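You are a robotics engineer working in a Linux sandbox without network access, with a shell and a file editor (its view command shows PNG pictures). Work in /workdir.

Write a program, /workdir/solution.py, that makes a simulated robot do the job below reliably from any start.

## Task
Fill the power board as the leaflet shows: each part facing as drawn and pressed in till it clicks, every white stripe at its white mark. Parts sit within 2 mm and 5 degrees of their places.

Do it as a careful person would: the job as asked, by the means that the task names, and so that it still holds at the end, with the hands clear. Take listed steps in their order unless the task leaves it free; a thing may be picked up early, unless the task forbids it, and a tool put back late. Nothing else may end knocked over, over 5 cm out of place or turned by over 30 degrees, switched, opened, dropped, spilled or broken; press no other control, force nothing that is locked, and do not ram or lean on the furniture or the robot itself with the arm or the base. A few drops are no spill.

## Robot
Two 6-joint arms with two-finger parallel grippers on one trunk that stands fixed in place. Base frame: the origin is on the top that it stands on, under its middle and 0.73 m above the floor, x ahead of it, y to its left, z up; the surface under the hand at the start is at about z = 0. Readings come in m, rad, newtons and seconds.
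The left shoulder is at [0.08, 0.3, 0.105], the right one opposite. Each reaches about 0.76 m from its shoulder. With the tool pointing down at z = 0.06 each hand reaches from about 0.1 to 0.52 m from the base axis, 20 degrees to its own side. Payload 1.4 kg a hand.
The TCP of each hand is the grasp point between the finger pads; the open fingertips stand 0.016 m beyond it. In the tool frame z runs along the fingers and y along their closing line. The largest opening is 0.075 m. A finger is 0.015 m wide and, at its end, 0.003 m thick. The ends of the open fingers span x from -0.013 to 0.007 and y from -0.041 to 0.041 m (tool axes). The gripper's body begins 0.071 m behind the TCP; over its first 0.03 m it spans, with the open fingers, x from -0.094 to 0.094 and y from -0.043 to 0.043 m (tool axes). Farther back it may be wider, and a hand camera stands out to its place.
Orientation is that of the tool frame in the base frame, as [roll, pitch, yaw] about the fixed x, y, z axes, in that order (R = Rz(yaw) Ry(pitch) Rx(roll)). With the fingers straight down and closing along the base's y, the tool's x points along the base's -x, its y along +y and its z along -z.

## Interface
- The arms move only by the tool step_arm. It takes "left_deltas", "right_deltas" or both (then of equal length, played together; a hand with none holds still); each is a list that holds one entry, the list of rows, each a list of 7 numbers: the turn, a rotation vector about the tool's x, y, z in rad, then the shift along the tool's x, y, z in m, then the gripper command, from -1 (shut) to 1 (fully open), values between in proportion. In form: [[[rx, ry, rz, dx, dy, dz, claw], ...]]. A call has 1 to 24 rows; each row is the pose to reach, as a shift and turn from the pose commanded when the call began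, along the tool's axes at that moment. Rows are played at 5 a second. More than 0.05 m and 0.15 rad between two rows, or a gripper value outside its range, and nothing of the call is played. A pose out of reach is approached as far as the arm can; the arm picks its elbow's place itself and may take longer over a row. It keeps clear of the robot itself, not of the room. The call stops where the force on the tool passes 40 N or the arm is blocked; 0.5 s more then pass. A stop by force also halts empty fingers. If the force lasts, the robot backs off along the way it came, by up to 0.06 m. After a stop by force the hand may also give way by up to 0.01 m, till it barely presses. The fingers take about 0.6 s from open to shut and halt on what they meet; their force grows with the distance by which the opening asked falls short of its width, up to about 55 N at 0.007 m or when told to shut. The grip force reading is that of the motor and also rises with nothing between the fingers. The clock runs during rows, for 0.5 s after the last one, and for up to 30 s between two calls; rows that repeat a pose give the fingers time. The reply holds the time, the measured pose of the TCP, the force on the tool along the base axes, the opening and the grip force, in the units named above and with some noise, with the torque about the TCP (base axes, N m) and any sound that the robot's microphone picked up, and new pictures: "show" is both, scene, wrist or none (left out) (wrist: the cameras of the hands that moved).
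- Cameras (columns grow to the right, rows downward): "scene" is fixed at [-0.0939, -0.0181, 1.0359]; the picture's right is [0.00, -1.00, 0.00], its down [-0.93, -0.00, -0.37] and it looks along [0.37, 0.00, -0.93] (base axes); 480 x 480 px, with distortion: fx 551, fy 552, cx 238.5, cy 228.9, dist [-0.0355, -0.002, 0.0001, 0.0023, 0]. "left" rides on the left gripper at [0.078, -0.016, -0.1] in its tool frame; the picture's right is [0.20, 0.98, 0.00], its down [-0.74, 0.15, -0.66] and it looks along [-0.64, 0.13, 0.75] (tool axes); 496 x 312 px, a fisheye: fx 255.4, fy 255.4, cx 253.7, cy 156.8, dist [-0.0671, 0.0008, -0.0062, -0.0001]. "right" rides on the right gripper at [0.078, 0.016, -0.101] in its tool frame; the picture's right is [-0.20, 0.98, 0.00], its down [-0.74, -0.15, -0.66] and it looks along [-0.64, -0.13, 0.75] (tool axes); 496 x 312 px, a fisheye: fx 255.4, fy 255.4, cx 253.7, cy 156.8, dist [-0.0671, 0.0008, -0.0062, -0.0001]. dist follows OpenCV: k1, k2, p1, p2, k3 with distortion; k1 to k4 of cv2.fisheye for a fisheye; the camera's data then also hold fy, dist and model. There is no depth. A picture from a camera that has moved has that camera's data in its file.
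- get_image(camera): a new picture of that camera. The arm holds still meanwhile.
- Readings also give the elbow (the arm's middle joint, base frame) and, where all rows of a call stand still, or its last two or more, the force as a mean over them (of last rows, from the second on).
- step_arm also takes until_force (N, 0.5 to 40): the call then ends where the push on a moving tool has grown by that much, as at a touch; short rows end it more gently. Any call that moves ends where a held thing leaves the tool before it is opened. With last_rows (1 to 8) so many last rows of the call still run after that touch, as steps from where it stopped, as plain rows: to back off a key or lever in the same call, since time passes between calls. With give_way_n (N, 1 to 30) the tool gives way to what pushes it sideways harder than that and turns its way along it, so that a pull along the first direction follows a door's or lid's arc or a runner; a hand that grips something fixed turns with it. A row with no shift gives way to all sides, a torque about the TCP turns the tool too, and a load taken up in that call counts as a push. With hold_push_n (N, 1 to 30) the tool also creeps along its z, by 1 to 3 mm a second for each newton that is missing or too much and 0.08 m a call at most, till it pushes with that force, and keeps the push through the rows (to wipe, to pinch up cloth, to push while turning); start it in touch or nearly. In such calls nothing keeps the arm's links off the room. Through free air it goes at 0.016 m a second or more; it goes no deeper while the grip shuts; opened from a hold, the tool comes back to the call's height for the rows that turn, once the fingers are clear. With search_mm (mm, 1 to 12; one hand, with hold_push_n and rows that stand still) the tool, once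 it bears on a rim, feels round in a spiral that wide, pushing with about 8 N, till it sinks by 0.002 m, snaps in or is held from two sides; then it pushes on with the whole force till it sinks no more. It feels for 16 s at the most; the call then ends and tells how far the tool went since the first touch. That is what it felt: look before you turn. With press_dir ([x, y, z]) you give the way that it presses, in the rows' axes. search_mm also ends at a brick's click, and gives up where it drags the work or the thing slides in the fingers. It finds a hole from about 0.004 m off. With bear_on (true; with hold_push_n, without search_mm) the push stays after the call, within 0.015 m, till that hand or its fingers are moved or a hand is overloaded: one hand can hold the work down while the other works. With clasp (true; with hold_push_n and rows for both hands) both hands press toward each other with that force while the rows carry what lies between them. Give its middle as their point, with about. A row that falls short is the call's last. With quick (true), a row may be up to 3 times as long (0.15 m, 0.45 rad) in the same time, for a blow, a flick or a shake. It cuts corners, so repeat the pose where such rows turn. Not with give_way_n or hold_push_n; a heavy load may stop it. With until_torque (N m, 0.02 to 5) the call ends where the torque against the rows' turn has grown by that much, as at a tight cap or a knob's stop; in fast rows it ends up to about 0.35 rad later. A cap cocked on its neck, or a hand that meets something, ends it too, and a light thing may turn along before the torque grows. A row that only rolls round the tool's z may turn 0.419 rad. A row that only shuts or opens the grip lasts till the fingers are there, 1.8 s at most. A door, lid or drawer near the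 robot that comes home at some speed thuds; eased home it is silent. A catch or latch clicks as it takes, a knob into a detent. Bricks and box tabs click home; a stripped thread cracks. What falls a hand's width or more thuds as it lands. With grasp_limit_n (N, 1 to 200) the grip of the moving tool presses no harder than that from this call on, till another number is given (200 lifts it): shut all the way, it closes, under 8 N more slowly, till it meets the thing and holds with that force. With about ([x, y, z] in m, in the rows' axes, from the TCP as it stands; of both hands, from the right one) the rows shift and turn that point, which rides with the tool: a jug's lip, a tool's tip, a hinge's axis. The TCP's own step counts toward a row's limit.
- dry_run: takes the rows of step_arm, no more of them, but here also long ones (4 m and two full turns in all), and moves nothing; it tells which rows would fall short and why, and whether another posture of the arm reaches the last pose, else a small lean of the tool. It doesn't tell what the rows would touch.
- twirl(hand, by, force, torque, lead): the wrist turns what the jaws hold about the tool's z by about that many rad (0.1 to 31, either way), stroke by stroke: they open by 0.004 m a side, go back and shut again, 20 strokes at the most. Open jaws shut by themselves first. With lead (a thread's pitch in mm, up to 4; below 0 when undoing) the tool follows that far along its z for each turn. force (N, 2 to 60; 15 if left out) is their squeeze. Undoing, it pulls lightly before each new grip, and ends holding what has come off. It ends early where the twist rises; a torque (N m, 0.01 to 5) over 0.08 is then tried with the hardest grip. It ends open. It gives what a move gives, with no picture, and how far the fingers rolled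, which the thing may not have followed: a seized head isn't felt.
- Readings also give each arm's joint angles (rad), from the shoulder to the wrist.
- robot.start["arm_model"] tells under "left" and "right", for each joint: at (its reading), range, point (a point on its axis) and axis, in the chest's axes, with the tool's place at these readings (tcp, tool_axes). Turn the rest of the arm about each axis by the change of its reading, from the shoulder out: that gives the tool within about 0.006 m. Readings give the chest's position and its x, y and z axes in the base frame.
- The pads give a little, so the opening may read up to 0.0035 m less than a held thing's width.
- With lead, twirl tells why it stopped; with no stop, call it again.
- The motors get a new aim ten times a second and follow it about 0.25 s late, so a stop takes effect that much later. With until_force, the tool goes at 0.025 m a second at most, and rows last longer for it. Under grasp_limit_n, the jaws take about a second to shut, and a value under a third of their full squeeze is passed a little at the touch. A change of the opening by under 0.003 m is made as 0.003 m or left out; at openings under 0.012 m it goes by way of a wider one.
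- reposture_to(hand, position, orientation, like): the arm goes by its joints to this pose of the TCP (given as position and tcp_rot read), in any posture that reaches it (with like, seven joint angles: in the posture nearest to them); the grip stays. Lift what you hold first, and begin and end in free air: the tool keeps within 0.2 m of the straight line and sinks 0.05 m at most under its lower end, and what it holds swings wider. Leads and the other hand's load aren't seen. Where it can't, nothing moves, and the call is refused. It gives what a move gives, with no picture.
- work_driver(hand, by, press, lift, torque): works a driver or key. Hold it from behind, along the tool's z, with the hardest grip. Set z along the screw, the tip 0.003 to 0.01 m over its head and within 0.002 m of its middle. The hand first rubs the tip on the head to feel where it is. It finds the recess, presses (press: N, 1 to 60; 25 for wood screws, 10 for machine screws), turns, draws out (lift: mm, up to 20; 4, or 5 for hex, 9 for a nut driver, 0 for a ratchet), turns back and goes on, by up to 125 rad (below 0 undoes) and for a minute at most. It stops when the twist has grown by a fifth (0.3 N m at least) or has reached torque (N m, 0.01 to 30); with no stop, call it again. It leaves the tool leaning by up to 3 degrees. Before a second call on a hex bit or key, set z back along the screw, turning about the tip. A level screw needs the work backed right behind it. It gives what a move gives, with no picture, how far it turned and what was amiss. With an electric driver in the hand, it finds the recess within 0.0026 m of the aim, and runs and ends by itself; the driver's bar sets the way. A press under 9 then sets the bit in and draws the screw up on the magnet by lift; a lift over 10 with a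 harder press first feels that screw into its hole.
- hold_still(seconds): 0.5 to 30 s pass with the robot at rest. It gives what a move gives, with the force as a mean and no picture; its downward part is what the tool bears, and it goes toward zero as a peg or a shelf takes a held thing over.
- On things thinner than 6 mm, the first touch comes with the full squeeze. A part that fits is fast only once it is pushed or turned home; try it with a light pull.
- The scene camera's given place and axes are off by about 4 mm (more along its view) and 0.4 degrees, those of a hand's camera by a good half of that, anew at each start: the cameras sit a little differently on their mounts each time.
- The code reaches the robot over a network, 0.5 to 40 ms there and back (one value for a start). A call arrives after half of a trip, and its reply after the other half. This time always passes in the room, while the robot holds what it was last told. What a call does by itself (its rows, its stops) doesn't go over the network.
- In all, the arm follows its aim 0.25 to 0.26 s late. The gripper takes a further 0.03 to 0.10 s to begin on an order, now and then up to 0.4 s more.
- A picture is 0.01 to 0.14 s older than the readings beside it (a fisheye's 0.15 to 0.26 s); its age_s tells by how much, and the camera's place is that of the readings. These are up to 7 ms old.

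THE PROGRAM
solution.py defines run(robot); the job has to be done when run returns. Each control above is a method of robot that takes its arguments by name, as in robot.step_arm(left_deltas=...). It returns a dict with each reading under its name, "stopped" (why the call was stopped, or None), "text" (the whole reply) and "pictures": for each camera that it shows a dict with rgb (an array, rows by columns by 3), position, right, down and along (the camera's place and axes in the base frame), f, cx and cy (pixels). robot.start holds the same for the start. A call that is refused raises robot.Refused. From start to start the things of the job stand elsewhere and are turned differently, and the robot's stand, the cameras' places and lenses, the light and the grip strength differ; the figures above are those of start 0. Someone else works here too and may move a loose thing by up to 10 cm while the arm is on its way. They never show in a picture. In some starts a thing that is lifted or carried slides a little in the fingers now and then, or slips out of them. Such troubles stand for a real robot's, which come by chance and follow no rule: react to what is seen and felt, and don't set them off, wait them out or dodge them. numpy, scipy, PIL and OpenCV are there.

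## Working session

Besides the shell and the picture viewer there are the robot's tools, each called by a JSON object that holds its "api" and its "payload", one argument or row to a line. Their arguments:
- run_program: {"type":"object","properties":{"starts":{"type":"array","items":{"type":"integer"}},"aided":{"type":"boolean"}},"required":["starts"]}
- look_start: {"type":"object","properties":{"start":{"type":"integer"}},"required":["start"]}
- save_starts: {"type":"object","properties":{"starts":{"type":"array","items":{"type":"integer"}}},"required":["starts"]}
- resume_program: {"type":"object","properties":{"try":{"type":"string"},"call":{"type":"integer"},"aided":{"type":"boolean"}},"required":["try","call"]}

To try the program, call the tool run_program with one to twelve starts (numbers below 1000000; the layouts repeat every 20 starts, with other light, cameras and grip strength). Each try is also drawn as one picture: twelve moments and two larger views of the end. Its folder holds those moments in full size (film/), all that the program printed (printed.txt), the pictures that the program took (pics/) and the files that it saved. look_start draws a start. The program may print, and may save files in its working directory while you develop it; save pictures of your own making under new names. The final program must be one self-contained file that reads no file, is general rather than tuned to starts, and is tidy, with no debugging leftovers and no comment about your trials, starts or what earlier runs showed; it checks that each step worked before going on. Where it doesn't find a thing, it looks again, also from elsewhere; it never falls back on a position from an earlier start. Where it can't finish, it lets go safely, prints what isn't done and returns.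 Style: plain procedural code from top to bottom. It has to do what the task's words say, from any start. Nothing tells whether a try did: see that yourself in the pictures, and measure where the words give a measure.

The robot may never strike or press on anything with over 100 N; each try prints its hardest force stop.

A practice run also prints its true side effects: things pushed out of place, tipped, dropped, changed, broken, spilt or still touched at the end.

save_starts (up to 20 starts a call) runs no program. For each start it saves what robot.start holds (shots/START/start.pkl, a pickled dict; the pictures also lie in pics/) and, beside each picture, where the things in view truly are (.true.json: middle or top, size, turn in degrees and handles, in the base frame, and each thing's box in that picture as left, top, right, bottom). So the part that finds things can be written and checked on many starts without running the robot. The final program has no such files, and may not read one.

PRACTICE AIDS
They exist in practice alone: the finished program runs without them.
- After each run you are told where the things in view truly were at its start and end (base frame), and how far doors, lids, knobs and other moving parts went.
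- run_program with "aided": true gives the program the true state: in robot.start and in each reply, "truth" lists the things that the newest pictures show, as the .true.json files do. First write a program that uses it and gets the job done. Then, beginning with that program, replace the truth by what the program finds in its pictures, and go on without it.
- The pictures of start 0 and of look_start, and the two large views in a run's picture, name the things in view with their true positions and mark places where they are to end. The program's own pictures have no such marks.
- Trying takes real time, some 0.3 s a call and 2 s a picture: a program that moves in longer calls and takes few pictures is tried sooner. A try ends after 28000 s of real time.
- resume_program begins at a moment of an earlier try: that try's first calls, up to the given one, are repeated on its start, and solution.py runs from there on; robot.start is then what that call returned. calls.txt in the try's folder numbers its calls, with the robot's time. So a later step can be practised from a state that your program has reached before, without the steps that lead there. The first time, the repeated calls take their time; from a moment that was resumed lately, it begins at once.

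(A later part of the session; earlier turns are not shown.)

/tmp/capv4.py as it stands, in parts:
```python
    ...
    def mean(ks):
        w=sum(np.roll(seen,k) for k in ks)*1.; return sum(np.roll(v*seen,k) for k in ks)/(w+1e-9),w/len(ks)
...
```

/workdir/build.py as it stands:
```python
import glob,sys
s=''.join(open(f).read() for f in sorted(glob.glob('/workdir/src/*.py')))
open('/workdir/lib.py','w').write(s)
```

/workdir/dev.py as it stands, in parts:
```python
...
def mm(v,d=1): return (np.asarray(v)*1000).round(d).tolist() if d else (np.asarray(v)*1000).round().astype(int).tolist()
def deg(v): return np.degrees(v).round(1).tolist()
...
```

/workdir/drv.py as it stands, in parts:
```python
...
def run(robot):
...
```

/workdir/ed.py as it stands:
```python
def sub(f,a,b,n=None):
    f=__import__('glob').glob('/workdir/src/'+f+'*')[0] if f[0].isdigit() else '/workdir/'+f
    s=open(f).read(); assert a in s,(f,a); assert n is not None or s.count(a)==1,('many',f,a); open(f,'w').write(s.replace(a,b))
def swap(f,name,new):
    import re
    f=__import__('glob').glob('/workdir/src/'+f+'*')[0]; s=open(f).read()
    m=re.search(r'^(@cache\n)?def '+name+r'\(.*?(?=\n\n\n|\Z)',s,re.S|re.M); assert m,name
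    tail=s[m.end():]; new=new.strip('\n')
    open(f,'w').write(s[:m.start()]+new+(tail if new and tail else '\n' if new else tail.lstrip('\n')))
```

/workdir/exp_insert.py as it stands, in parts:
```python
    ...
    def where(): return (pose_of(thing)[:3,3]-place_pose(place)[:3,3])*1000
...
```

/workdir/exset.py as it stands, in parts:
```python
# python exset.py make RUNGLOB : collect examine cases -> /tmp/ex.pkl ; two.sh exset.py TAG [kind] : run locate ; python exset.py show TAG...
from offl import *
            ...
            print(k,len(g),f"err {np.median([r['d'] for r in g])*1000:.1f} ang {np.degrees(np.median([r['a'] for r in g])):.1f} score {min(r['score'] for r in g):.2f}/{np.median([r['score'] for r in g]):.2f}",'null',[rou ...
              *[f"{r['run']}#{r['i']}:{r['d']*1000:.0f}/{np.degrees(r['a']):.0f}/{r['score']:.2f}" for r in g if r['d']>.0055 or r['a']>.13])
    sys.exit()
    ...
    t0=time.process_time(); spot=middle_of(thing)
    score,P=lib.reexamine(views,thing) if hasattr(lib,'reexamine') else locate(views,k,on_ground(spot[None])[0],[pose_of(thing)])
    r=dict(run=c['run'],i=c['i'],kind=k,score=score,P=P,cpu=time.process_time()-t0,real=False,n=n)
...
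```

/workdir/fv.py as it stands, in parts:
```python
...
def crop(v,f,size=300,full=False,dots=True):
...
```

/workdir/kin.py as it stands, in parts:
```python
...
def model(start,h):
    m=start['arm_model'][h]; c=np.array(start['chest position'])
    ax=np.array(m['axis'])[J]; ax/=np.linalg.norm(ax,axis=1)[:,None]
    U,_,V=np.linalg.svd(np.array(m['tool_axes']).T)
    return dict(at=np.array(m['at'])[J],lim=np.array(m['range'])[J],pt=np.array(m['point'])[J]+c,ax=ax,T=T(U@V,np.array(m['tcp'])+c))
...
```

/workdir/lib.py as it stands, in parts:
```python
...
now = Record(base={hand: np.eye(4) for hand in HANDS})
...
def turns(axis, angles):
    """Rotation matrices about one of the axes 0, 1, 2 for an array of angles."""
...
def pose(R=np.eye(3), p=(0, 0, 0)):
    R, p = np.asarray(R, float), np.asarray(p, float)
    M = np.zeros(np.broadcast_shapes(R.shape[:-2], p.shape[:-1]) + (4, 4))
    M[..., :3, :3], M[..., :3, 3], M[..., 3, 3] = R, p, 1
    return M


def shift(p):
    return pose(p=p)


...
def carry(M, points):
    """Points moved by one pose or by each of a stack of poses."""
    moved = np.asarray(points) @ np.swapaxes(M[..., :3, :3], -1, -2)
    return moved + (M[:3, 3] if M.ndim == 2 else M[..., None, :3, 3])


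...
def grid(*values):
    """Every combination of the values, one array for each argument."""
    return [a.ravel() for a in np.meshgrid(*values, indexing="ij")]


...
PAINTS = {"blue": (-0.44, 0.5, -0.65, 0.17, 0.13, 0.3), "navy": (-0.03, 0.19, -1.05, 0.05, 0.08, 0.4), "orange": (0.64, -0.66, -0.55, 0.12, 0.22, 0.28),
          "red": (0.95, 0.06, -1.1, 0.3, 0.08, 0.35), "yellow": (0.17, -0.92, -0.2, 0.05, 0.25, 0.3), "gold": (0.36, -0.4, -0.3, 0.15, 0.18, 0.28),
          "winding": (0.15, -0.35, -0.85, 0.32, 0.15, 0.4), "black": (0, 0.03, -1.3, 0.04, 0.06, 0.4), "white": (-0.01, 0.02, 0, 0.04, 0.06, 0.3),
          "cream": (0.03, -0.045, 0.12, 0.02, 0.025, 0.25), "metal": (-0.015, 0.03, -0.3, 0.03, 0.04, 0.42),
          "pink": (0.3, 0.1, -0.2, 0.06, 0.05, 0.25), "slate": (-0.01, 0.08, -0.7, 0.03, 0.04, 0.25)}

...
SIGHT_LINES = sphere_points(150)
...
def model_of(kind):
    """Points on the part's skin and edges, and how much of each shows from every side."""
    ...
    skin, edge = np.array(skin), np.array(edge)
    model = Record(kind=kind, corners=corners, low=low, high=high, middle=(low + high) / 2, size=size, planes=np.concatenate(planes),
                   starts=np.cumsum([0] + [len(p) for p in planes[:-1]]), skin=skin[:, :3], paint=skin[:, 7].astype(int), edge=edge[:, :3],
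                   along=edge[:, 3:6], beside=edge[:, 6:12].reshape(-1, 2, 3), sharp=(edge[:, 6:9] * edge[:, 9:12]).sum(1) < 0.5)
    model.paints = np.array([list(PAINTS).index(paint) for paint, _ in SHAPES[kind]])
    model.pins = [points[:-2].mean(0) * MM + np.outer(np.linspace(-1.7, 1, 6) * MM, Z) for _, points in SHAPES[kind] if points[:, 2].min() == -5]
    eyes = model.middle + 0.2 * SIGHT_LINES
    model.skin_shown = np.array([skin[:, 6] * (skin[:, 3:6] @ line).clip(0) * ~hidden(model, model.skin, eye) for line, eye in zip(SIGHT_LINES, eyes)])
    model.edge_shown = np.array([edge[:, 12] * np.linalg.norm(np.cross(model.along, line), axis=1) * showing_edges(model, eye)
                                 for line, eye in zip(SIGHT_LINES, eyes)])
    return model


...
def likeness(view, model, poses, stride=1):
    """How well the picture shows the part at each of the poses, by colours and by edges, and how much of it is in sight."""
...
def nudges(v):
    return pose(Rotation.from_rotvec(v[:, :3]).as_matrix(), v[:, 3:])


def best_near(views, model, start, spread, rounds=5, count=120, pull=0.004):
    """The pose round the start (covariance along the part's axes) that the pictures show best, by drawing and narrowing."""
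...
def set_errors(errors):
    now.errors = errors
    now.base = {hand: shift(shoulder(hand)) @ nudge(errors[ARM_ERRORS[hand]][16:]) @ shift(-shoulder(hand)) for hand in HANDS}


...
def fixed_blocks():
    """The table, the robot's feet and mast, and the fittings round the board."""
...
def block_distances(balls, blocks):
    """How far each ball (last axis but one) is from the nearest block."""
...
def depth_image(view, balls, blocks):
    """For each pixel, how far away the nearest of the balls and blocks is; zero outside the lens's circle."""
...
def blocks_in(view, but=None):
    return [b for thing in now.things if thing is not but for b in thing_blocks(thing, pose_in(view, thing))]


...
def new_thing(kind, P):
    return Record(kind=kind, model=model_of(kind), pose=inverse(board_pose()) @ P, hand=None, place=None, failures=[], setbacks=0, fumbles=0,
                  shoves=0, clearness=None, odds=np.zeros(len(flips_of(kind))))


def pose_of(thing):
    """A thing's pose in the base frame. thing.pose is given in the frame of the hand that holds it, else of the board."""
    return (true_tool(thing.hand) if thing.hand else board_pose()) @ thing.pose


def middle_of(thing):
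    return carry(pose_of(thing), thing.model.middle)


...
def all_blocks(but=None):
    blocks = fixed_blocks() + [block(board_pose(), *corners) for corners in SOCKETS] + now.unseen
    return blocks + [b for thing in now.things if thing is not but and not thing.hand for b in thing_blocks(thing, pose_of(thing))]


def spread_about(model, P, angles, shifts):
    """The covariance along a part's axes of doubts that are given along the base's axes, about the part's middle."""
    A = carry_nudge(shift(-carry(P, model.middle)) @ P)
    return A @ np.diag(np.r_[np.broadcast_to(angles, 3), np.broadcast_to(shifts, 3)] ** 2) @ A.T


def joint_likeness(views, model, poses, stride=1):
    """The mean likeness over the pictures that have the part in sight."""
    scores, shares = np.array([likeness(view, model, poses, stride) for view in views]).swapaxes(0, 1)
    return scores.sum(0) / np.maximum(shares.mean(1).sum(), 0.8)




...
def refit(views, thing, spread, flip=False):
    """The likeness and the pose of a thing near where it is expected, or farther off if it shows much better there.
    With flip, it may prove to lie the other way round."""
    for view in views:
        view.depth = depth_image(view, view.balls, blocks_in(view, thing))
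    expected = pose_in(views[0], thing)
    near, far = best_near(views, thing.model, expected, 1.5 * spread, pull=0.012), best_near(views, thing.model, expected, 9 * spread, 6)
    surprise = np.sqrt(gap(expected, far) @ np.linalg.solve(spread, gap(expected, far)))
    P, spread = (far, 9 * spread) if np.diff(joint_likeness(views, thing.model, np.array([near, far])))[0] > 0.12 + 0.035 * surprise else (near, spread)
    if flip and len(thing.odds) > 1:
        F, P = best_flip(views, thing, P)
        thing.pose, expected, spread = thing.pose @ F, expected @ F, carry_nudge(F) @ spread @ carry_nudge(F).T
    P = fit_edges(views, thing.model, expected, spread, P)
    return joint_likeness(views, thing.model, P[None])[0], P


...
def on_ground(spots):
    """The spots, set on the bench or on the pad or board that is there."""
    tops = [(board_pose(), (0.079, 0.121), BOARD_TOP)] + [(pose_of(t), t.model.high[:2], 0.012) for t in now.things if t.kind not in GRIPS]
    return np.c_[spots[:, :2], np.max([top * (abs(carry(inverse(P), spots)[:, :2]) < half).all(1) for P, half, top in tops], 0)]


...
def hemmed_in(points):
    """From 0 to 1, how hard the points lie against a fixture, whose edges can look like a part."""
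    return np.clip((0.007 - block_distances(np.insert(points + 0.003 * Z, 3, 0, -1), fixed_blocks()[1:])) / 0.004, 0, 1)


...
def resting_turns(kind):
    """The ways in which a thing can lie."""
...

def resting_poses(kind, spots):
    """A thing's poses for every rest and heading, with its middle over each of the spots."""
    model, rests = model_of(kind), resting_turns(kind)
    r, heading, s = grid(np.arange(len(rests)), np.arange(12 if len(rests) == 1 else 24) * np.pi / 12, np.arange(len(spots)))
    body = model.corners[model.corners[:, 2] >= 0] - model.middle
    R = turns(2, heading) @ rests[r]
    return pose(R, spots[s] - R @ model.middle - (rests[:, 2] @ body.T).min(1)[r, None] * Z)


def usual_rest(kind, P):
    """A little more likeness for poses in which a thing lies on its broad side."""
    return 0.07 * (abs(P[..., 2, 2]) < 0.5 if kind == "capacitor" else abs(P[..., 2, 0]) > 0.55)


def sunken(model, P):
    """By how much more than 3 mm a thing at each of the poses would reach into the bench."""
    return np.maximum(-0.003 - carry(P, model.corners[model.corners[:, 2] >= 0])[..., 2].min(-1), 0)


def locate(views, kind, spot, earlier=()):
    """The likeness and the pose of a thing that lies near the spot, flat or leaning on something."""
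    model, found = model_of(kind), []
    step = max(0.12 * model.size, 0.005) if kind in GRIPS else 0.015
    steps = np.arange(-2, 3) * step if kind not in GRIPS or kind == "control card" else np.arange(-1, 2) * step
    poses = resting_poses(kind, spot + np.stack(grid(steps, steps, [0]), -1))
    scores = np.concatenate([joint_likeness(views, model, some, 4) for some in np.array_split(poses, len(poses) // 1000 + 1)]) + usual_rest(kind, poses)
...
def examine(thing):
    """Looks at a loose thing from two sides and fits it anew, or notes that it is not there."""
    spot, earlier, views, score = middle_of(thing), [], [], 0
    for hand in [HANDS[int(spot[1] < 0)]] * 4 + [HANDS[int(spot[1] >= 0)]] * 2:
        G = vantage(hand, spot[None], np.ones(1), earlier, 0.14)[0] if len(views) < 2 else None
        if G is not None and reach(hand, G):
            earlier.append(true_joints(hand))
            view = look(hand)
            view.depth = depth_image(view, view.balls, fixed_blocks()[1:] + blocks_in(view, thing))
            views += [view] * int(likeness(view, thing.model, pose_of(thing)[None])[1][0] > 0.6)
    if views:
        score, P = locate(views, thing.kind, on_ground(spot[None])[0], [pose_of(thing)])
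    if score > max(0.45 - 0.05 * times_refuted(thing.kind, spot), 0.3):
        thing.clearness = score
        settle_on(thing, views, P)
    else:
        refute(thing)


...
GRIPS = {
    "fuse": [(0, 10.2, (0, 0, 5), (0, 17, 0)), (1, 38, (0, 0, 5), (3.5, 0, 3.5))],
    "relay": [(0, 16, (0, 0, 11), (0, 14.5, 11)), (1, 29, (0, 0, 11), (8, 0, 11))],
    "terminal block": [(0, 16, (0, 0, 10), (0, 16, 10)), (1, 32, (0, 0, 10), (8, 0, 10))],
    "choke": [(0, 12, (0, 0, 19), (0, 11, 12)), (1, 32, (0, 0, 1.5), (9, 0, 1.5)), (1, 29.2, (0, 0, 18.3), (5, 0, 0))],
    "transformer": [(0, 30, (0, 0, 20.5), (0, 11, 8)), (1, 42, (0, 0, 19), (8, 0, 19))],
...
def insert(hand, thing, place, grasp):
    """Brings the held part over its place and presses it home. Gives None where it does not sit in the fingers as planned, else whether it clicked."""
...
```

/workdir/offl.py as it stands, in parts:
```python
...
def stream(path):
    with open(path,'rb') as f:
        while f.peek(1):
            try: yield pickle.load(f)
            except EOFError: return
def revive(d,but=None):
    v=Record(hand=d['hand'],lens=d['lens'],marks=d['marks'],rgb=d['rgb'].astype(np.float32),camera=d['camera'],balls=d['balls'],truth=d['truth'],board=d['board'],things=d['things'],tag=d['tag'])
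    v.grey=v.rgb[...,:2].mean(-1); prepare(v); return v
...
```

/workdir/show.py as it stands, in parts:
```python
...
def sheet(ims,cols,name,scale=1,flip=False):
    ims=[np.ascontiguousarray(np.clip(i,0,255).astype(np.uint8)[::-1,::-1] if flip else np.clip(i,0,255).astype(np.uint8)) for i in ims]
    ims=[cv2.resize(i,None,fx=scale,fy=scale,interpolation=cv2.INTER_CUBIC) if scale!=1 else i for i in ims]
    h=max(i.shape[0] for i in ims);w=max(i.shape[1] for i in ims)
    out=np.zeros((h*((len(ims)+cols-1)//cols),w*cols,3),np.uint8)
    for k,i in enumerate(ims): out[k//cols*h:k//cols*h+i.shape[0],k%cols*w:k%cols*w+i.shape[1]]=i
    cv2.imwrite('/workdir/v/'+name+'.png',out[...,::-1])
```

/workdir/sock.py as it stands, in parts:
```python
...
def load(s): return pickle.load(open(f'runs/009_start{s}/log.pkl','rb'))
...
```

```bash
cd /workdir; cat > two.sh <<'EOF'
#!/bin/bash
for i in 0 1; do OMP_NUM_THREADS=1 OPENBLAS_NUM_THREADS=1 PYTHONPATH=.:$PYTHONPATH python $1 $i $2 $3 > /tmp/o$i 2>&1 & done; wait; cat /tmp/o0 /tmp/o1
EOF
cat > /tmp/e2.py <<'EOF'
from ed import *
sub('05','''"metal": (-0.015, 0.03, -0.3, 0.03, 0.04, 0.42),
''','''"metal": (-0.015, 0.03, -0.3, 0.03, 0.04, 0.42), "groove": (-0.02, 0.04, -0.85, 0.03, 0.035, 0.3),
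''')
sub('05','''    model.edge_shown = np.array(''','''    model.paint[(kind == "rectifier") & ((model.skin_shown > 0).mean(0) < 0.22) & (model.skin[:, 0] > -0.0021)] = list(PAINTS).index("groove")
    model.edge_shown = np.array(''')
EOF
PYTHONPATH=. python /tmp/e2.py; python build.py; ./two.sh exset.py groove rect; python exset.py show groove
```

```text
== groove cpu 0.7
rect 24 err 1.8 ang 1.3 score 0.55/1.03 null [0.43] 022_13#125:8/90/0.55 022_63#106:6/0/1.02 024_41#138:10/45/0.64 024_41#144:20/44/0.75 024_41#161:11/2/0.78 022_13#128:18/91/0.61 024_41#141:18/45/0.65 024_41#147:20/47/0.72
```

```bash
cd /workdir; cat > exv.py <<'EOF'
# python exv.py TAG run#i ... : show locate results of exset
from offl import *
import sys,show
from fv import crop
R={f"{r['run']}#{r['i']}":r for i in (0,1) for r in pickle.load(open(f'/tmp/ex_{sys.argv[1]}_{i}.pkl','rb'))}; ims=[]
for c in stream('/tmp/ex.pkl'):
    k=f"{c['run']}#{c['i']}"
    if k in sys.argv[2:]:
        print(k,c['t'] and (c['t']['centre'],c['t']['yaw'],c['t']['tilt']))
        for v in c['views'][-2:]:
            im=crop(v,R[k],240); cv2.putText(im,f"{k} {R[k]['score']:.2f}",(2,12),0,.42,(255,255,0)); ims.append(im)
show.sheet(ims,4,'a')
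EOF
python exv.py groove 022_13#125 022_13#128 024_41#161 022_63#106
```

```text
022_13#125 ([0.16, -0.054, 0.023], 18.0, 0)
022_13#128 ([0.165, -0.064, 0.023], 45.0, 0)
022_63#106 ([0.254, -0.202, 0.013], 176.0, 90)
024_41#161 ([0.153, -0.118, 0.013], 71.0, 90)
```

View /workdir/v/a.png

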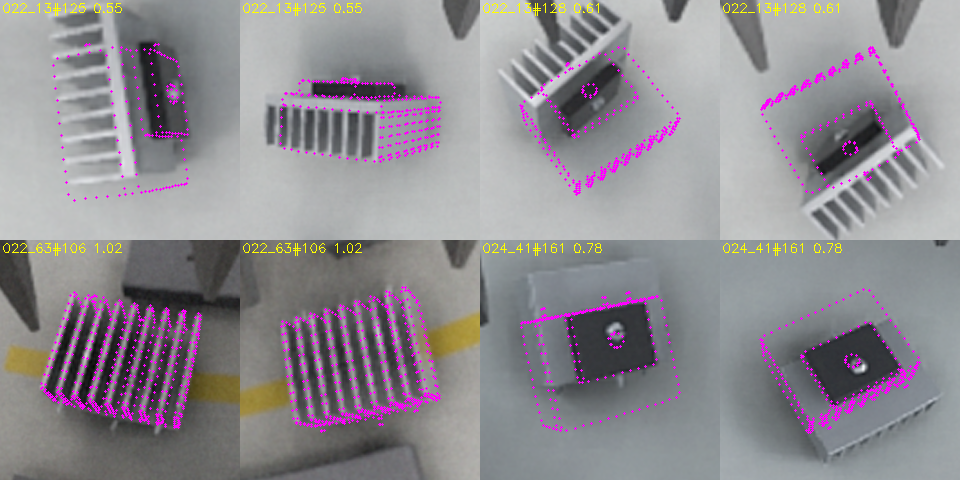

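```bash
cd /workdir; cat > /tmp/e3.py <<'EOF'
from ed import *
swap('47','resting_poses','''
def resting_poses(kind, spots):
    """A thing's poses for every rest and heading, with its middle over each of the spots. Pins sink into a pad."""
    model, rests = model_of(kind), resting_turns(kind)
    r, heading, s = grid(np.arange(len(rests)), np.arange(12 if len(rests) == 1 else 24) * np.pi / 12, np.arange(len(spots)))
    body = model.corners[model.corners[:, 2] >= (0 if abs(spots[0, 2] - 0.012) < 0.001 else -1)] - model.middle
    R = turns(2, heading) @ rests[r]
    return pose(R, spots[s] - R @ model.middle - (rests[:, 2] @ body.T).min(1)[r, None] * Z)


def leaning_poses(kind, spot, blocks, count=30000):
    """Tilted poses near the spot in which a thing would stay at rest on the blocks there."""
    model, step, origin = model_of(kind), 0.003, spot * [1, 1, 0] - [0.09, 0.09, 0]
    cells = np.stack(grid(np.arange(61), np.arange(61), np.arange(0, 20, 0.5)), -1) * step
    ground = ((block_distances(np.insert(origin + cells, 3, 0, -1), blocks) < 0.0007) * cells[:, 2]).reshape(61, 61, -1).max(-1)
    R, middles = Rotation.random(count, random_state=now.chance).as_matrix(), spot + now.chance.uniform(-0.4, 0.4, (count, 3)) * model.size
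    skeleton = np.r_[model.edge[::len(model.edge) // 40], model.corners[np.unique((model.corners @ SIGHT_LINES.T).argmax(0))]]
    arms = (skeleton - model.middle) @ np.swapaxes(R, 1, 2)
    under = ground[tuple(np.moveaxis(((arms + middles[:, None] - origin)[..., :2] / step + 0.5).astype(int), -1, 0))]
    middles[:, 2] = (under - arms[..., 2]).max(1)
    touching = arms[..., 2] + middles[:, 2:] - under < 0.003
    spans = [np.where(touching, arms @ way, -1).max(1) for way in turns(2, np.arange(8) * np.pi / 4)[:, 0]]
    steady = (np.min(spans, 0) > -0.002) & (np.where(touching, under, 0).max(1) > np.where(touching, under, 1).min(1) + 0.004)
    return pose(R, middles - R @ model.middle)[steady][:4000]
''')
swap('47','locate','''
def most_promising(views, kind, poses, count):
    """Those of the poses that the pictures show best, each turned unlike the others."""
    scores = np.concatenate([joint_likeness(views, model_of(kind), some, 4) for some in np.array_split(poses, len(poses) // 1000 + 1)]) + usual_rest(kind, poses)
    for _ in range(count):
        P = poses[scores.argmax()]
        scores[np.einsum("nij,ij->n", poses[:, :3, :3], P[:3, :3]) > 2.7] -= 0.3
        yield P


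def locate(views, kind, spot, earlier=(), blocks=()):
    """The likeness and the pose of a thing that lies near the spot, flat or leaning on one of the blocks."""
    model, found = model_of(kind), []
    step = max(0.12 * model.size, 0.005) if kind in GRIPS else 0.015
    steps = np.arange(-2, 3) * step if kind not in GRIPS or kind == "control card" else np.arange(-1, 2) * step
    for P in [*earlier, *most_promising(views, kind, resting_poses(kind, spot + np.stack(grid(steps, steps, [0]), -1)), 5)]:
        P = best_near(views, model, P, spread_about(model, P, (0.003, 0.003, 0.12), (0.6 * step, 0.6 * step, 0.001)), 4, 80)
        found.append((joint_likeness(views, model, P[None])[0] + usual_rest(kind, P), P))
    tilted = [(0.05, P) for _, P in sorted(found, key=lambda pair: -pair[0])[:3 * (kind in GRIPS)]]
    if len(blocks) and len(leaning := leaning_poses(kind, spot, blocks)):
        tilted += [(0.08, P) for P in most_promising(views, kind, leaning, 6)]
    for toll, P in tilted:
        P = best_near(views, model, P, spread_about(model, P, (0.15, 0.15, 0.08), 0.003), 5, 100)
        found.append((joint_likeness(views, model, P[None])[0] + usual_rest(kind, P) - toll - 40 * sunken(model, P), P))
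    return max(((score - 0.3 * hemmed_in(carry(P, model.middle[None]))[0], P) for score, P in found), key=lambda pair: pair[0])
''')
sub('47','score, P = locate(views, thing.kind, on_ground(spot[None])[0], [pose_of(thing)])','score, P = locate(views, thing.kind, on_ground(spot[None])[0], [pose_of(thing)], all_blocks(but=thing))')
sub('exset.py','[pose_of(thing)])','[pose_of(thing)],all_blocks(but=thing))')
EOF
PYTHONPATH=. python /tmp/e3.py; python build.py; time ./two.sh exset.py lean; python exset.py show lean
```

```text
== lean cpu 1.1
capa 53 err 1.6 ang 0.1 score 0.45/1.29 null [-0.06, -0.27] 022_11#150:11/90/0.45 024_75#118:5/8/1.07 022_63#118:6/0/1.42
chok 33 err 1.1 ang 1.9 score 0.73/1.00 null [-0.1, -0.58] 022_14#93:7/71/0.80 022_75#123:8/71/0.86 024_41#81:7/60/0.73 022_14#98:9/42/0.87 024_41#87:2/12/0.87
cont 22 err 1.1 ang 0.7 score 0.49/1.18 null [] 022_75#201:7/7/0.49
fuse 55 err 1.2 ang 1.2 score 0.36/0.95 null [0.06, 0.33, 0.38, 0.38, -0.14, 0.17, -0.18, 0.23] 022_75#2:12/1/0.52 022_75#5:12/3/0.36 022_75#7:6/15/0.44 022_75#22:6/1/0.47 024_51#46:9/6/1.00 022_62#11:3/50/0.40 022_75#1:10/0/0.45 022_75#4:11/2/0.36 024_51#37:15/6/0.43
rect 24 err 1.9 ang 1.1 score 0.61/1.03 null [0.51] 022_63#106:6/0/1.02 024_41#138:10/45/0.64 024_41#161:12/2/0.78 022_13#128:18/91/0.61 024_41#141:18/45/0.65
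rela 36 err 1.1 ang 1.2 score 0.80/1.07 null [] 022_75#63:7/2/1.07 022_14#19:6/1/1.10 022_75#61:9/3/1.06 024_24#17:2/9/1.40 024_40#18:1/13/1.12
term 18 err 1.9 ang 1.2 score 0.84/1.06 null [] 022_17#73:3/14/0.96 022_62#52:2/15/1.06 022_17#45:6/90/1.11 022_75#71:1/11/1.01 024_37#44:4/10/0.92
tran 25 err 1.0 ang 0.5 score 0.67/1.08 null [0.06]
real	3m14.882s
user	5m51.059s
sys	0m22.333s
```

```bash
cd /workdir; python exv.py lean 024_41#138 024_41#141 024_41#144 022_11#150 022_14#93 022_75#123 024_41#81 022_17#45
```

```text
022_11#150 ([0.16, -0.003, 0.028], 27.0, 180)
022_14#93 ([0.157, 0.011, 0.008], -150.0, 95)
022_17#45 ([0.348, -0.406, 0.008], 160.0, 90)
022_75#123 ([0.18, 0.0, 0.008], 72.0, 95)
024_41#81 ([0.189, -0.264, 0.008], 180.0, 95)
024_41#138 ([0.443, -0.298, 0.022], 93.0, 45)
024_41#141 ([0.443, -0.298, 0.022], 93.0, 45)
024_41#144 ([0.442, -0.301, 0.022], 85.0, 43)
```

View /workdir/v/a.png

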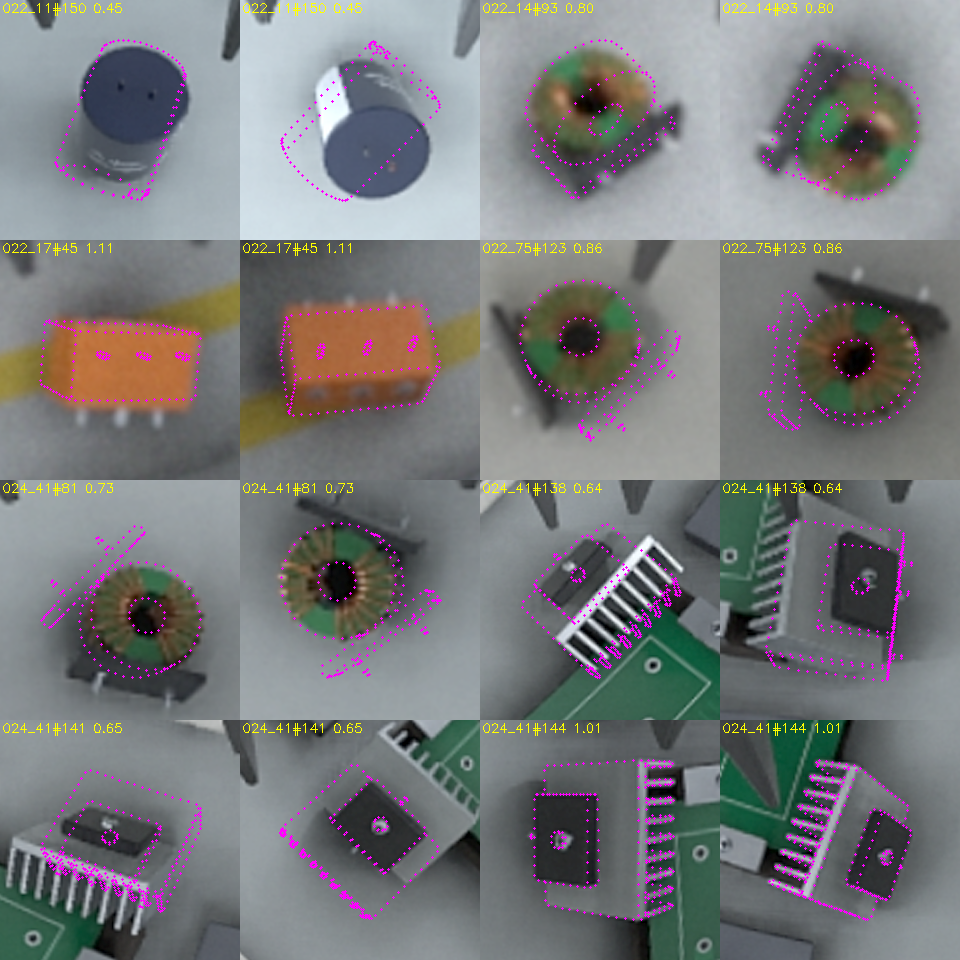

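```bash
cd /workdir; cat > /tmp/e4.py <<'EOF'
from ed import *
swap('47','most_promising','''
def most_promising(views, kind, poses, count):
    """Those of the poses that the pictures show best, each turned unlike the others."""
    scores = np.concatenate([joint_likeness(views, model_of(kind), some, 4) for some in np.array_split(poses, len(poses) // 1000 + 1)]) + usual_rest(kind, poses)
    for _ in range(count):
        P = poses[scores.argmax()]
        scores[np.einsum("nij,ij->n", poses[:, :3, :3], P[:3, :3]) > 2.7] -= 0.3
        yield P
''')
swap('47','locate','''
def locate(views, kind, spot, thing=None):
    """The likeness and the pose of a thing that lies near the spot. A known thing is sought more thoroughly, also leaning on its neighbours."""
    model, found, starts = model_of(kind), [], [pose_of(thing)] if thing else []
    step = max(0.12 * model.size, 0.005) if kind in GRIPS else 0.015
    steps = np.arange(-2, 3) * step if kind not in GRIPS or kind == "control card" else np.arange(-3, 4) * 0.7 * step if thing else np.arange(-1, 2) * step
    for P in [*starts, *most_promising(views, kind, resting_poses(kind, spot + np.stack(grid(steps, steps, [0]), -1)), 16 if thing else 5)]:
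        P = best_near(views, model, P, spread_about(model, P, (0.003, 0.003, 0.12), (0.6 * step, 0.6 * step, 0.001)), 4, 80)
        found.append((joint_likeness(views, model, P[None])[0] + usual_rest(kind, P), P))
    tilted = [(0.05, P) for _, P in sorted(found, key=lambda pair: -pair[0])[:3 * (kind in GRIPS)]]
    if thing and len(leaning := leaning_poses(kind, spot, all_blocks(but=thing))):
        tilted += [(0.08, P) for P in most_promising(views, kind, leaning, 16)]
    for toll, P in tilted:
        P = best_near(views, model, P, spread_about(model, P, (0.15, 0.15, 0.08), 0.003), 5, 100)
        found.append((joint_likeness(views, model, P[None])[0] + usual_rest(kind, P) - toll - 40 * sunken(model, P), P))
    return max(((score - 0.3 * hemmed_in(carry(P, model.middle[None]))[0], P) for score, P in found), key=lambda pair: pair[0])
''')
sub('47','[0], [pose_of(thing)], all_blocks(but=thing))','[0], thing)')
sub('exset.py','[pose_of(thing)],all_blocks(but=thing))','thing)')
EOF
PYTHONPATH=. python /tmp/e4.py; python build.py; time ./two.sh exset.py deep; python exset.py show deep
```

```text
== deep cpu 1.7
capa 53 err 1.8 ang 0.1 score 0.78/1.31 null [-0.08, -0.04] 022_17#175:6/0/1.28 022_19#106:6/0/1.31 022_13#149:6/0/1.34 022_17#176:6/0/1.43
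chok 33 err 1.0 ang 1.4 score 0.94/1.03 null [0.16, -0.58]
cont 22 err 0.9 ang 0.7 score 0.49/1.18 null [] 022_75#201:7/7/0.49
fuse 55 err 1.3 ang 1.0 score 0.36/0.96 null [0.06, 0.34, 0.49, 0.42, -0.1, 0.15, -0.02, 0.22] 022_75#0:10/1/0.64 022_75#2:12/1/0.48 022_75#5:11/4/0.39 022_75#7:9/14/0.52 022_75#22:9/1/0.48 022_62#11:2/8/0.96 022_75#1:10/1/0.46 022_75#4:11/2/0.36 024_51#37:18/1/0.39
rect 24 err 1.8 ang 1.0 score 0.65/1.03 null [0.49] 022_63#106:6/0/1.03 024_41#133:9/1/1.08 024_41#138:17/45/0.65 024_41#144:20/47/0.79 024_41#141:18/45/0.66 024_75#103:6/0/1.16
rela 36 err 1.1 ang 1.1 score 0.80/1.07 null [] 022_11#25:2/15/1.09 022_75#63:7/2/1.07 022_14#19:6/0/1.10 022_75#61:10/2/1.06 024_24#17:2/9/1.40 024_40#18:1/10/1.11 024_41#20:6/4/1.10
term 18 err 2.0 ang 1.7 score 0.84/1.06 null [] 022_11#66:2/20/1.13 022_17#45:6/90/1.11 024_37#44:3/12/0.92
tran 25 err 0.9 ang 0.4 score 0.67/1.08 null [0.12]
real	4m30.639s
user	8m24.750s
sys	0m25.727s
```

```bash
cd /workdir; cat > /tmp/l1.py <<'EOF'
from offl import *
R={f"{r['run']}#{r['i']}":r for i in (0,1) for r in pickle.load(open(f'/tmp/ex_lean_{i}.pkl','rb'))}
T=R['024_41#144']['P']
for n,c in enumerate(stream('/tmp/ex.pkl')):
    key=f"{c['run']}#{c['i']}"
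    if key not in ('024_41#138','024_41#141','024_41#144','024_41#147'): continue
    k=c['kind']; m=model_of(k); set_errors(c['views'][-1]['errors']); now.chance=np.random.default_rng(n); now.unseen=[]
    now.things=[new_thing(kk,Q) for kk,Q,h,p in c['views'][-1]['things']]; thing=min((t for t in now.things if t.kind==k),key=lambda t:np.linalg.norm(pose_of(t)-c['before']))
    views=[]
    for vd in c['views']:
        v=revive(vd); v.depth=depth_image(v,v.balls,fixed_blocks()[1:]+blocks_in(v,thing))
        if likeness(v,m,c['before'][None])[1][0]>.6: views.append(v)
    spot=on_ground(middle_of(thing)[None])[0]
    P=best_near(views,m,T,spread_about(m,T,.1,.003),6,150); print(key,'true score',joint_likeness(views,m,P[None]),'spot off',mm(carry(P,m.middle)-spot), 'gap',block_distances(np.insert(carry(P,m.corners),3,0,-1),all_blocks(but=thing)[1:]).min())
    L=leaning_poses(k,spot,all_blocks(but=thing)); ang=np.arccos(((np.einsum('nij,ij->n',L[:,:3,:3],P[:3,:3])-1)/2).clip(-1,1)); d=np.linalg.norm(carry(L,m.middle[None])[:,0]-carry(P,m.middle),axis=1)
    s=joint_likeness(views,m,L,4); o=np.argsort(ang/.2+d/.005)[:4]
    print(len(L),[(deg(ang[i]),mm(d[i]),round(float(s[i]),2),int((s>s[i]).sum())) for i in o],s.max())
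    for sa,sd in((.1,.002),(.15,.003),(.25,.005)):
        print(sa,sd,np.percentile(joint_likeness(views,m,P@nudges(now.chance.normal(size=(200,6))@np.linalg.cholesky(spread_about(m,P,sa,sd)).T),4),[25,50,90]).round(2))
EOF
PYTHONPATH=.:$PYTHONPATH python /tmp/l1.py
```

```text
024_41#138 true score [0.91] spot off [-3.4, -0.5, 22.2] gap 0.006627041
1173 [(17.5, 4.2, 0.48, 0), (27.3, 3.7, 0.28, 57), (27.8, 4.5, 0.39, 9), (34.6, 4.9, 0.35, 19)] 0.47851486362505674
0.1 0.002 [0.47 0.56 0.68]
0.15 0.003 [0.38 0.46 0.61]
0.25 0.005 [0.22 0.3  0.47]
024_41#141 true score [0.8428] spot off [-8.5, -1.1, 22.4] gap 0.0072664795
1105 [(28.1, 3.5, 0.47, 0), (17.9, 9.6, 0.41, 2), (16.4, 11.9, 0.31, 14), (14.6, 20.3, 0.12, 250)] 0.4705325424544637
0.1 0.002 [0.43 0.53 0.7 ]
0.15 0.003 [0.33 0.42 0.57]
0.25 0.005 [0.16 0.25 0.41]
024_41#144 true score [1.0268] spot off [-17.9, -3.0, 22.0] gap 0.0062938295
815 [(13.4, 12.1, -0.15, 785), (22.8, 10.3, 0.31, 21), (32.6, 9.7, 0.32, 13), (29.1, 12.5, 0.2, 131)] 0.39533554786425923
0.1 0.002 [0.47 0.57 0.74]
0.15 0.003 [0.39 0.48 0.66]
0.25 0.005 [0.17 0.28 0.51]
024_41#147 true score [0.9527] spot off [-18.5, 2.0, 22.6] gap 0.0070278454
841 [(17.0, 6.8, 0.47, 1), (22.4, 9.5, 0.25, 106), (27.6, 13.5, 0.0, 713), (33.4, 11.4, 0.14, 364)] 0.46720816520269237
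0.1 0.002 [0.48 0.57 0.73]
0.15 0.003 [0.34 0.48 0.65]
0.25 0.005 [0.18 0.28 0.48]
```

```bash
cd /workdir; cat > /tmp/e5.py <<'EOF'
from ed import *
swap('47','locate','''
def refined(views, kind, starts, angles, shifts, rounds):
    """The likeness and the pose that each of the starts leads to, the best first."""
    model = model_of(kind)
    poses = [best_near(views, model, P, spread_about(model, P, angles, shifts), rounds, 20 * rounds) for P in starts]
    return sorted(((joint_likeness(views, model, P[None])[0] + usual_rest(kind, P) - 40 * sunken(model, P), P) for P in poses), key=lambda pair: -pair[0])


def locate(views, kind, spot, thing=None):
    """The likeness and the pose of a thing that lies near the spot. A known thing is sought more thoroughly, also leaning on its neighbours."""
    model = model_of(kind)
    step = max(0.12 * model.size, 0.005) if kind in GRIPS else 0.015
    steps = np.arange(-3, 4) * 0.75 * step if thing else np.arange(-2, 3) * step if kind not in GRIPS or kind == "control card" else np.arange(-1, 2) * step
    starts = list(most_promising(views, kind, resting_poses(kind, spot + np.stack(grid(steps, steps, [0]), -1)), 16 if thing else 5))
    flat = refined(views, kind, starts + ([pose_of(thing)] if thing else []), (0.003, 0.003, 0.12), (0.6 * step, 0.6 * step, 0.001), 4)
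    leaning = leaning_poses(kind, spot, all_blocks(but=thing)) if thing else []
    leaning = refined(views, kind, most_promising(views, kind, leaning, 12), 0.25, 0.005, 6) if len(leaning) else []
    tilted = refined(views, kind, [P for _, P in flat[:3 * (kind in GRIPS)] + leaning[:3]], (0.15, 0.15, 0.08), 0.003, 5)
    found = flat + [(score - 0.05, P) for score, P in tilted]
    return max(((score - 0.3 * hemmed_in(carry(P, model.middle[None]))[0], P) for score, P in found), key=lambda pair: pair[0])
''')
EOF
PYTHONPATH=. python /tmp/e5.py; python build.py; time ./two.sh exset.py deep2; python exset.py show deep2
```

```text
== deep2 cpu 1.7
capa 53 err 2.1 ang 0.1 score 0.78/1.31 null [-0.08, 0.15] 022_62#119:1/7/1.10 022_11#139:7/7/1.24 022_62#118:7/1/1.43 024_25#149:6/2/1.49
chok 33 err 1.0 ang 1.7 score 0.94/1.03 null [0.34, -0.58] 022_75#123:1/9/1.00 024_34#80:1/23/0.95
cont 22 err 0.9 ang 0.6 score 0.50/1.19 null [] 022_75#201:7/1/0.50
fuse 55 err 1.3 ang 1.2 score 0.36/0.99 null [0.1, 0.39, 0.46, 0.44, 0.17, 0.31, 0.11, 0.31] 022_75#2:11/0/0.49 022_75#5:11/4/0.39 022_75#7:5/12/0.42 022_75#22:6/1/0.47 024_51#46:28/25/1.14 022_75#1:10/0/0.46 022_75#4:11/3/0.36 022_75#21:13/5/0.52 024_51#47:27/26/1.19
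rect 24 err 1.6 ang 1.2 score 0.76/1.02 null [0.74] 022_63#106:6/0/1.03 024_41#133:8/2/1.09
rela 36 err 1.2 ang 1.1 score 0.79/1.07 null [] 022_75#63:8/2/1.06 024_37#19:2/8/1.10 022_14#19:6/0/1.10 022_75#61:10/2/1.05 024_24#17:3/9/1.38 024_40#18:1/12/1.12
term 18 err 1.9 ang 1.4 score 0.84/1.06 null [] 022_11#66:2/20/1.13 022_62#52:2/11/1.01
tran 25 err 1.0 ang 0.7 score 0.67/1.08 null [0.15]
real	4m40.282s
user	8m35.270s
sys	0m27.479s
```

```bash
cd /workdir; python - <<'EOF'
import pickle
R=[r for i in (0,1) for r in pickle.load(open(f'/tmp/ex_deep2_{i}.pkl','rb'))]
print([(r['run'],r['i'],r['kind'],round(float(r['score']),2),round(float(r.get('d',-1))*1000)) for r in R if not r['real'] and r['score']>.3])
import subprocess
k=[f"{r['run']}#{r['i']}" for r in R if not r['real'] and r['score']>.4]
print(subprocess.run(['python','exv.py','deep2',*k,'022_75#2','022_75#21','024_41#133','022_75#201','024_34#80'],capture_output=True,text=True).stdout)
EOF
```

```text
[('024_25', 67, 'choke', 0.34, 90), ('024_51', 38, 'fuse', 0.39, 236), ('024_51', 40, 'fuse', 0.46, 273), ('024_51', 50, 'fuse', 0.44, 220), ('022_75', 6, 'fuse', 0.31, 165), ('024_41', 137, 'rectifier', 0.74, 178), ('024_51', 49, 'fuse', 0.31, 451)]
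022_75#2 ([0.116, -0.065, 0.005], -166.0, 0)
022_75#21 ([0.377, -0.15, 0.017], -149.0, 0)
022_75#201 ([0.159, -0.12, 0.006], -76.0, 90)
024_34#80 ([0.363, 0.163, 0.026], 67.0, 0)
024_41#133 ([0.499, -0.508, 0.013], -16.0, 90)
024_41#137 ([0.443, -0.298, 0.022], 93.0, 45)
024_51#40 ([0.325, 0.093, 0.025], -144.0, 27)
024_51#50 ([0.341, 0.09, 0.025], -119.0, 153)
```

View /workdir/v/a.png

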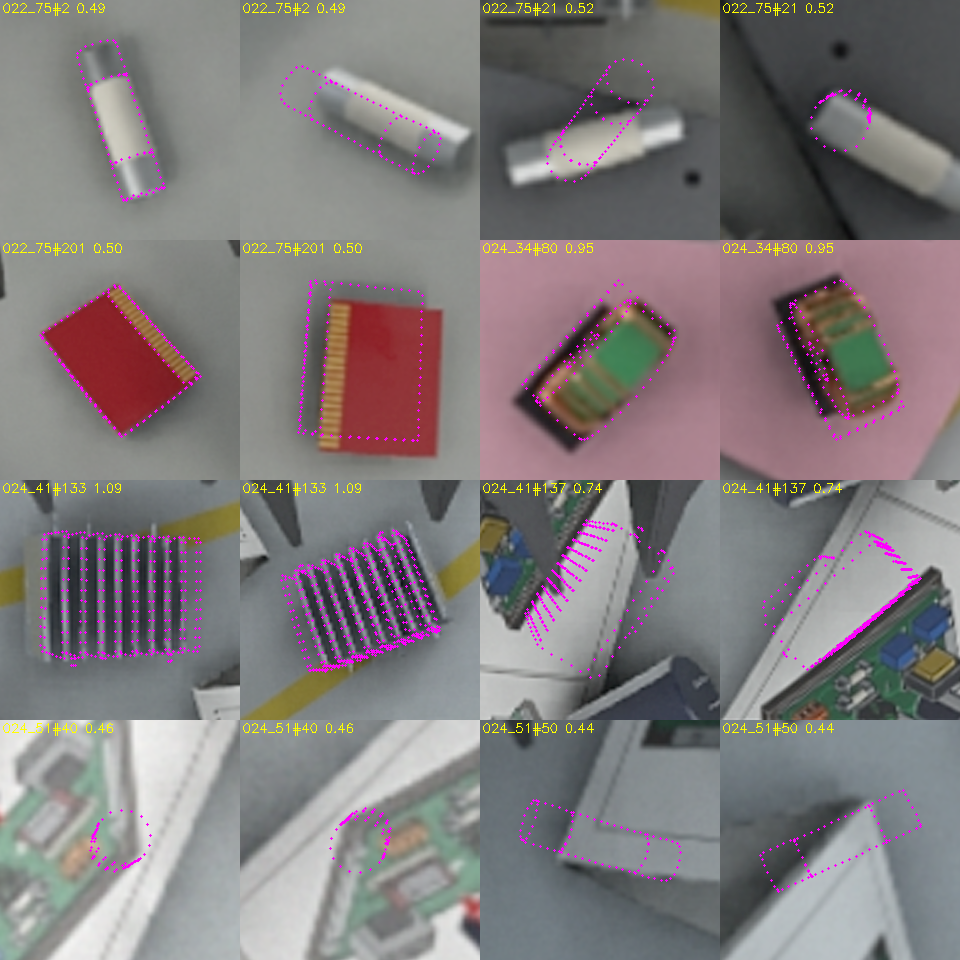

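```bash
cd /workdir; cat > /tmp/e6.py <<'EOF'
from ed import *
swap('47','sunken','''
def sunken(model, P):
    """By how much more than 3 mm a thing at each of the poses would reach into the bench, or 6 mm into a fixture."""
    body = np.insert(carry(P, model.corners[model.corners[:, 2] >= 0]), 3, 0, -1)
    return np.maximum(np.maximum(-0.003 - body[..., 2], -0.006 - block_distances(body, fixed_blocks()[1:])).max(-1), 0)
''')
swap('47','refined','''
def refined(views, kind, starts, angles, shifts, rounds, toll=0, per_tilt=0):
    """The likeness, less the tolls, and the pose that each of the starts leads to; the best first."""
    model, found = model_of(kind), []
    for start in starts:
        P = best_near(views, model, start, spread_about(model, start, angles, shifts), rounds, 20 * rounds)
        tolls = toll + per_tilt * np.linalg.norm(P[2, :3] - start[2, :3]) + 40 * sunken(model, P) + 0.3 * hemmed_in(carry(P, model.middle[None]))[0]
        found.append((joint_likeness(views, model, P[None])[0] + usual_rest(kind, P) - tolls, P))
    return sorted(found, key=lambda pair: -pair[0])
''')
swap('47','locate','''
def locate(views, kind, spot, thing=None):
    """The likeness and the pose of a thing that lies near the spot. A known thing is sought more thoroughly, also leaning on its neighbours."""
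    step = max(0.12 * model_of(kind).size, 0.005) if kind in GRIPS else 0.015
    steps = np.arange(-3, 4) * 0.75 * step if thing else np.arange(-2, 3) * step if kind not in GRIPS or kind == "control card" else np.arange(-1, 2) * step
    starts = list(most_promising(views, kind, resting_poses(kind, spot + np.stack(grid(steps, steps, [0]), -1)), 16 if thing else 5))
    found = refined(views, kind, starts + ([pose_of(thing)] if thing else []), (0.003, 0.003, 0.12), (0.6 * step, 0.6 * step, 0.001), 4)
    found += refined(views, kind, [P for _, P in found[:3 * (kind in GRIPS)]], (0.15, 0.15, 0.08), 0.003, 5, 0.02, 0.35)
    if kind == "rectifier":
        found += refined(views, kind, [found[0][1] @ shift(fins * 0.00605 * Y) for fins in (-1, 0, 1)], (0.003, 0.003, 0.03), 0.001, 3)
    if thing and len(leaning := leaning_poses(kind, spot, all_blocks(but=thing))):
        rough = refined(views, kind, most_promising(views, kind, leaning, 12), 0.25, 0.005, 6)
        found += refined(views, kind, [P for _, P in rough[:3]], 0.12, 0.003, 5, 0.12)
    return max(found, key=lambda pair: pair[0])
''')
sub('47','''    return pose(R, middles - R @ model.middle)[steady][:4000]''','''    return pose(R, middles - R @ model.middle)[steady & (np.where(touching, under, 1).min(1) < 0.03) & (abs(R[:, 2, 1]) < (0.6 if kind == "fuse" else 1))][:4000]''')
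EOF
PYTHONPATH=. python /tmp/e6.py; python build.py; time ./two.sh exset.py deep3; python exset.py show deep3
```

```text
== deep3 cpu 1.8
capa 53 err 1.9 ang 0.1 score 0.78/1.32 null [-0.08, 0.15] 024_75#118:5/8/1.06 024_25#149:6/0/1.46
chok 33 err 1.1 ang 1.4 score 0.93/1.02 null [0.3, -0.58] 022_75#123:1/9/1.00
cont 22 err 0.9 ang 0.6 score 0.50/1.19 null [] 022_75#201:7/2/0.50
fuse 55 err 1.2 ang 1.1 score 0.36/0.96 null [0.08, 0.33, 0.26, 0.42, -0.01, 0.14, 0.04, 0.15] 022_75#2:11/0/0.49 022_75#5:11/4/0.39 022_75#7:5/12/0.42 022_75#22:6/1/0.47 022_75#1:10/0/0.46 022_75#4:11/3/0.36 024_51#37:6/3/0.94 024_51#47:28/26/1.11
rect 24 err 1.5 ang 0.9 score 0.83/1.02 null [0.56] 022_63#106:6/0/1.03
rela 36 err 1.1 ang 1.1 score 0.79/1.07 null [] 022_11#25:1/17/1.09 022_75#63:8/2/1.06 022_14#19:6/0/1.10 022_75#61:10/5/1.03 024_24#17:3/9/1.38
term 18 err 1.9 ang 0.8 score 0.84/1.06 null [] 022_62#52:2/15/0.98
tran 25 err 1.1 ang 0.7 score 0.67/1.08 null [0.15]
real	4m58.217s
user	9m13.202s
sys	0m26.889s
```

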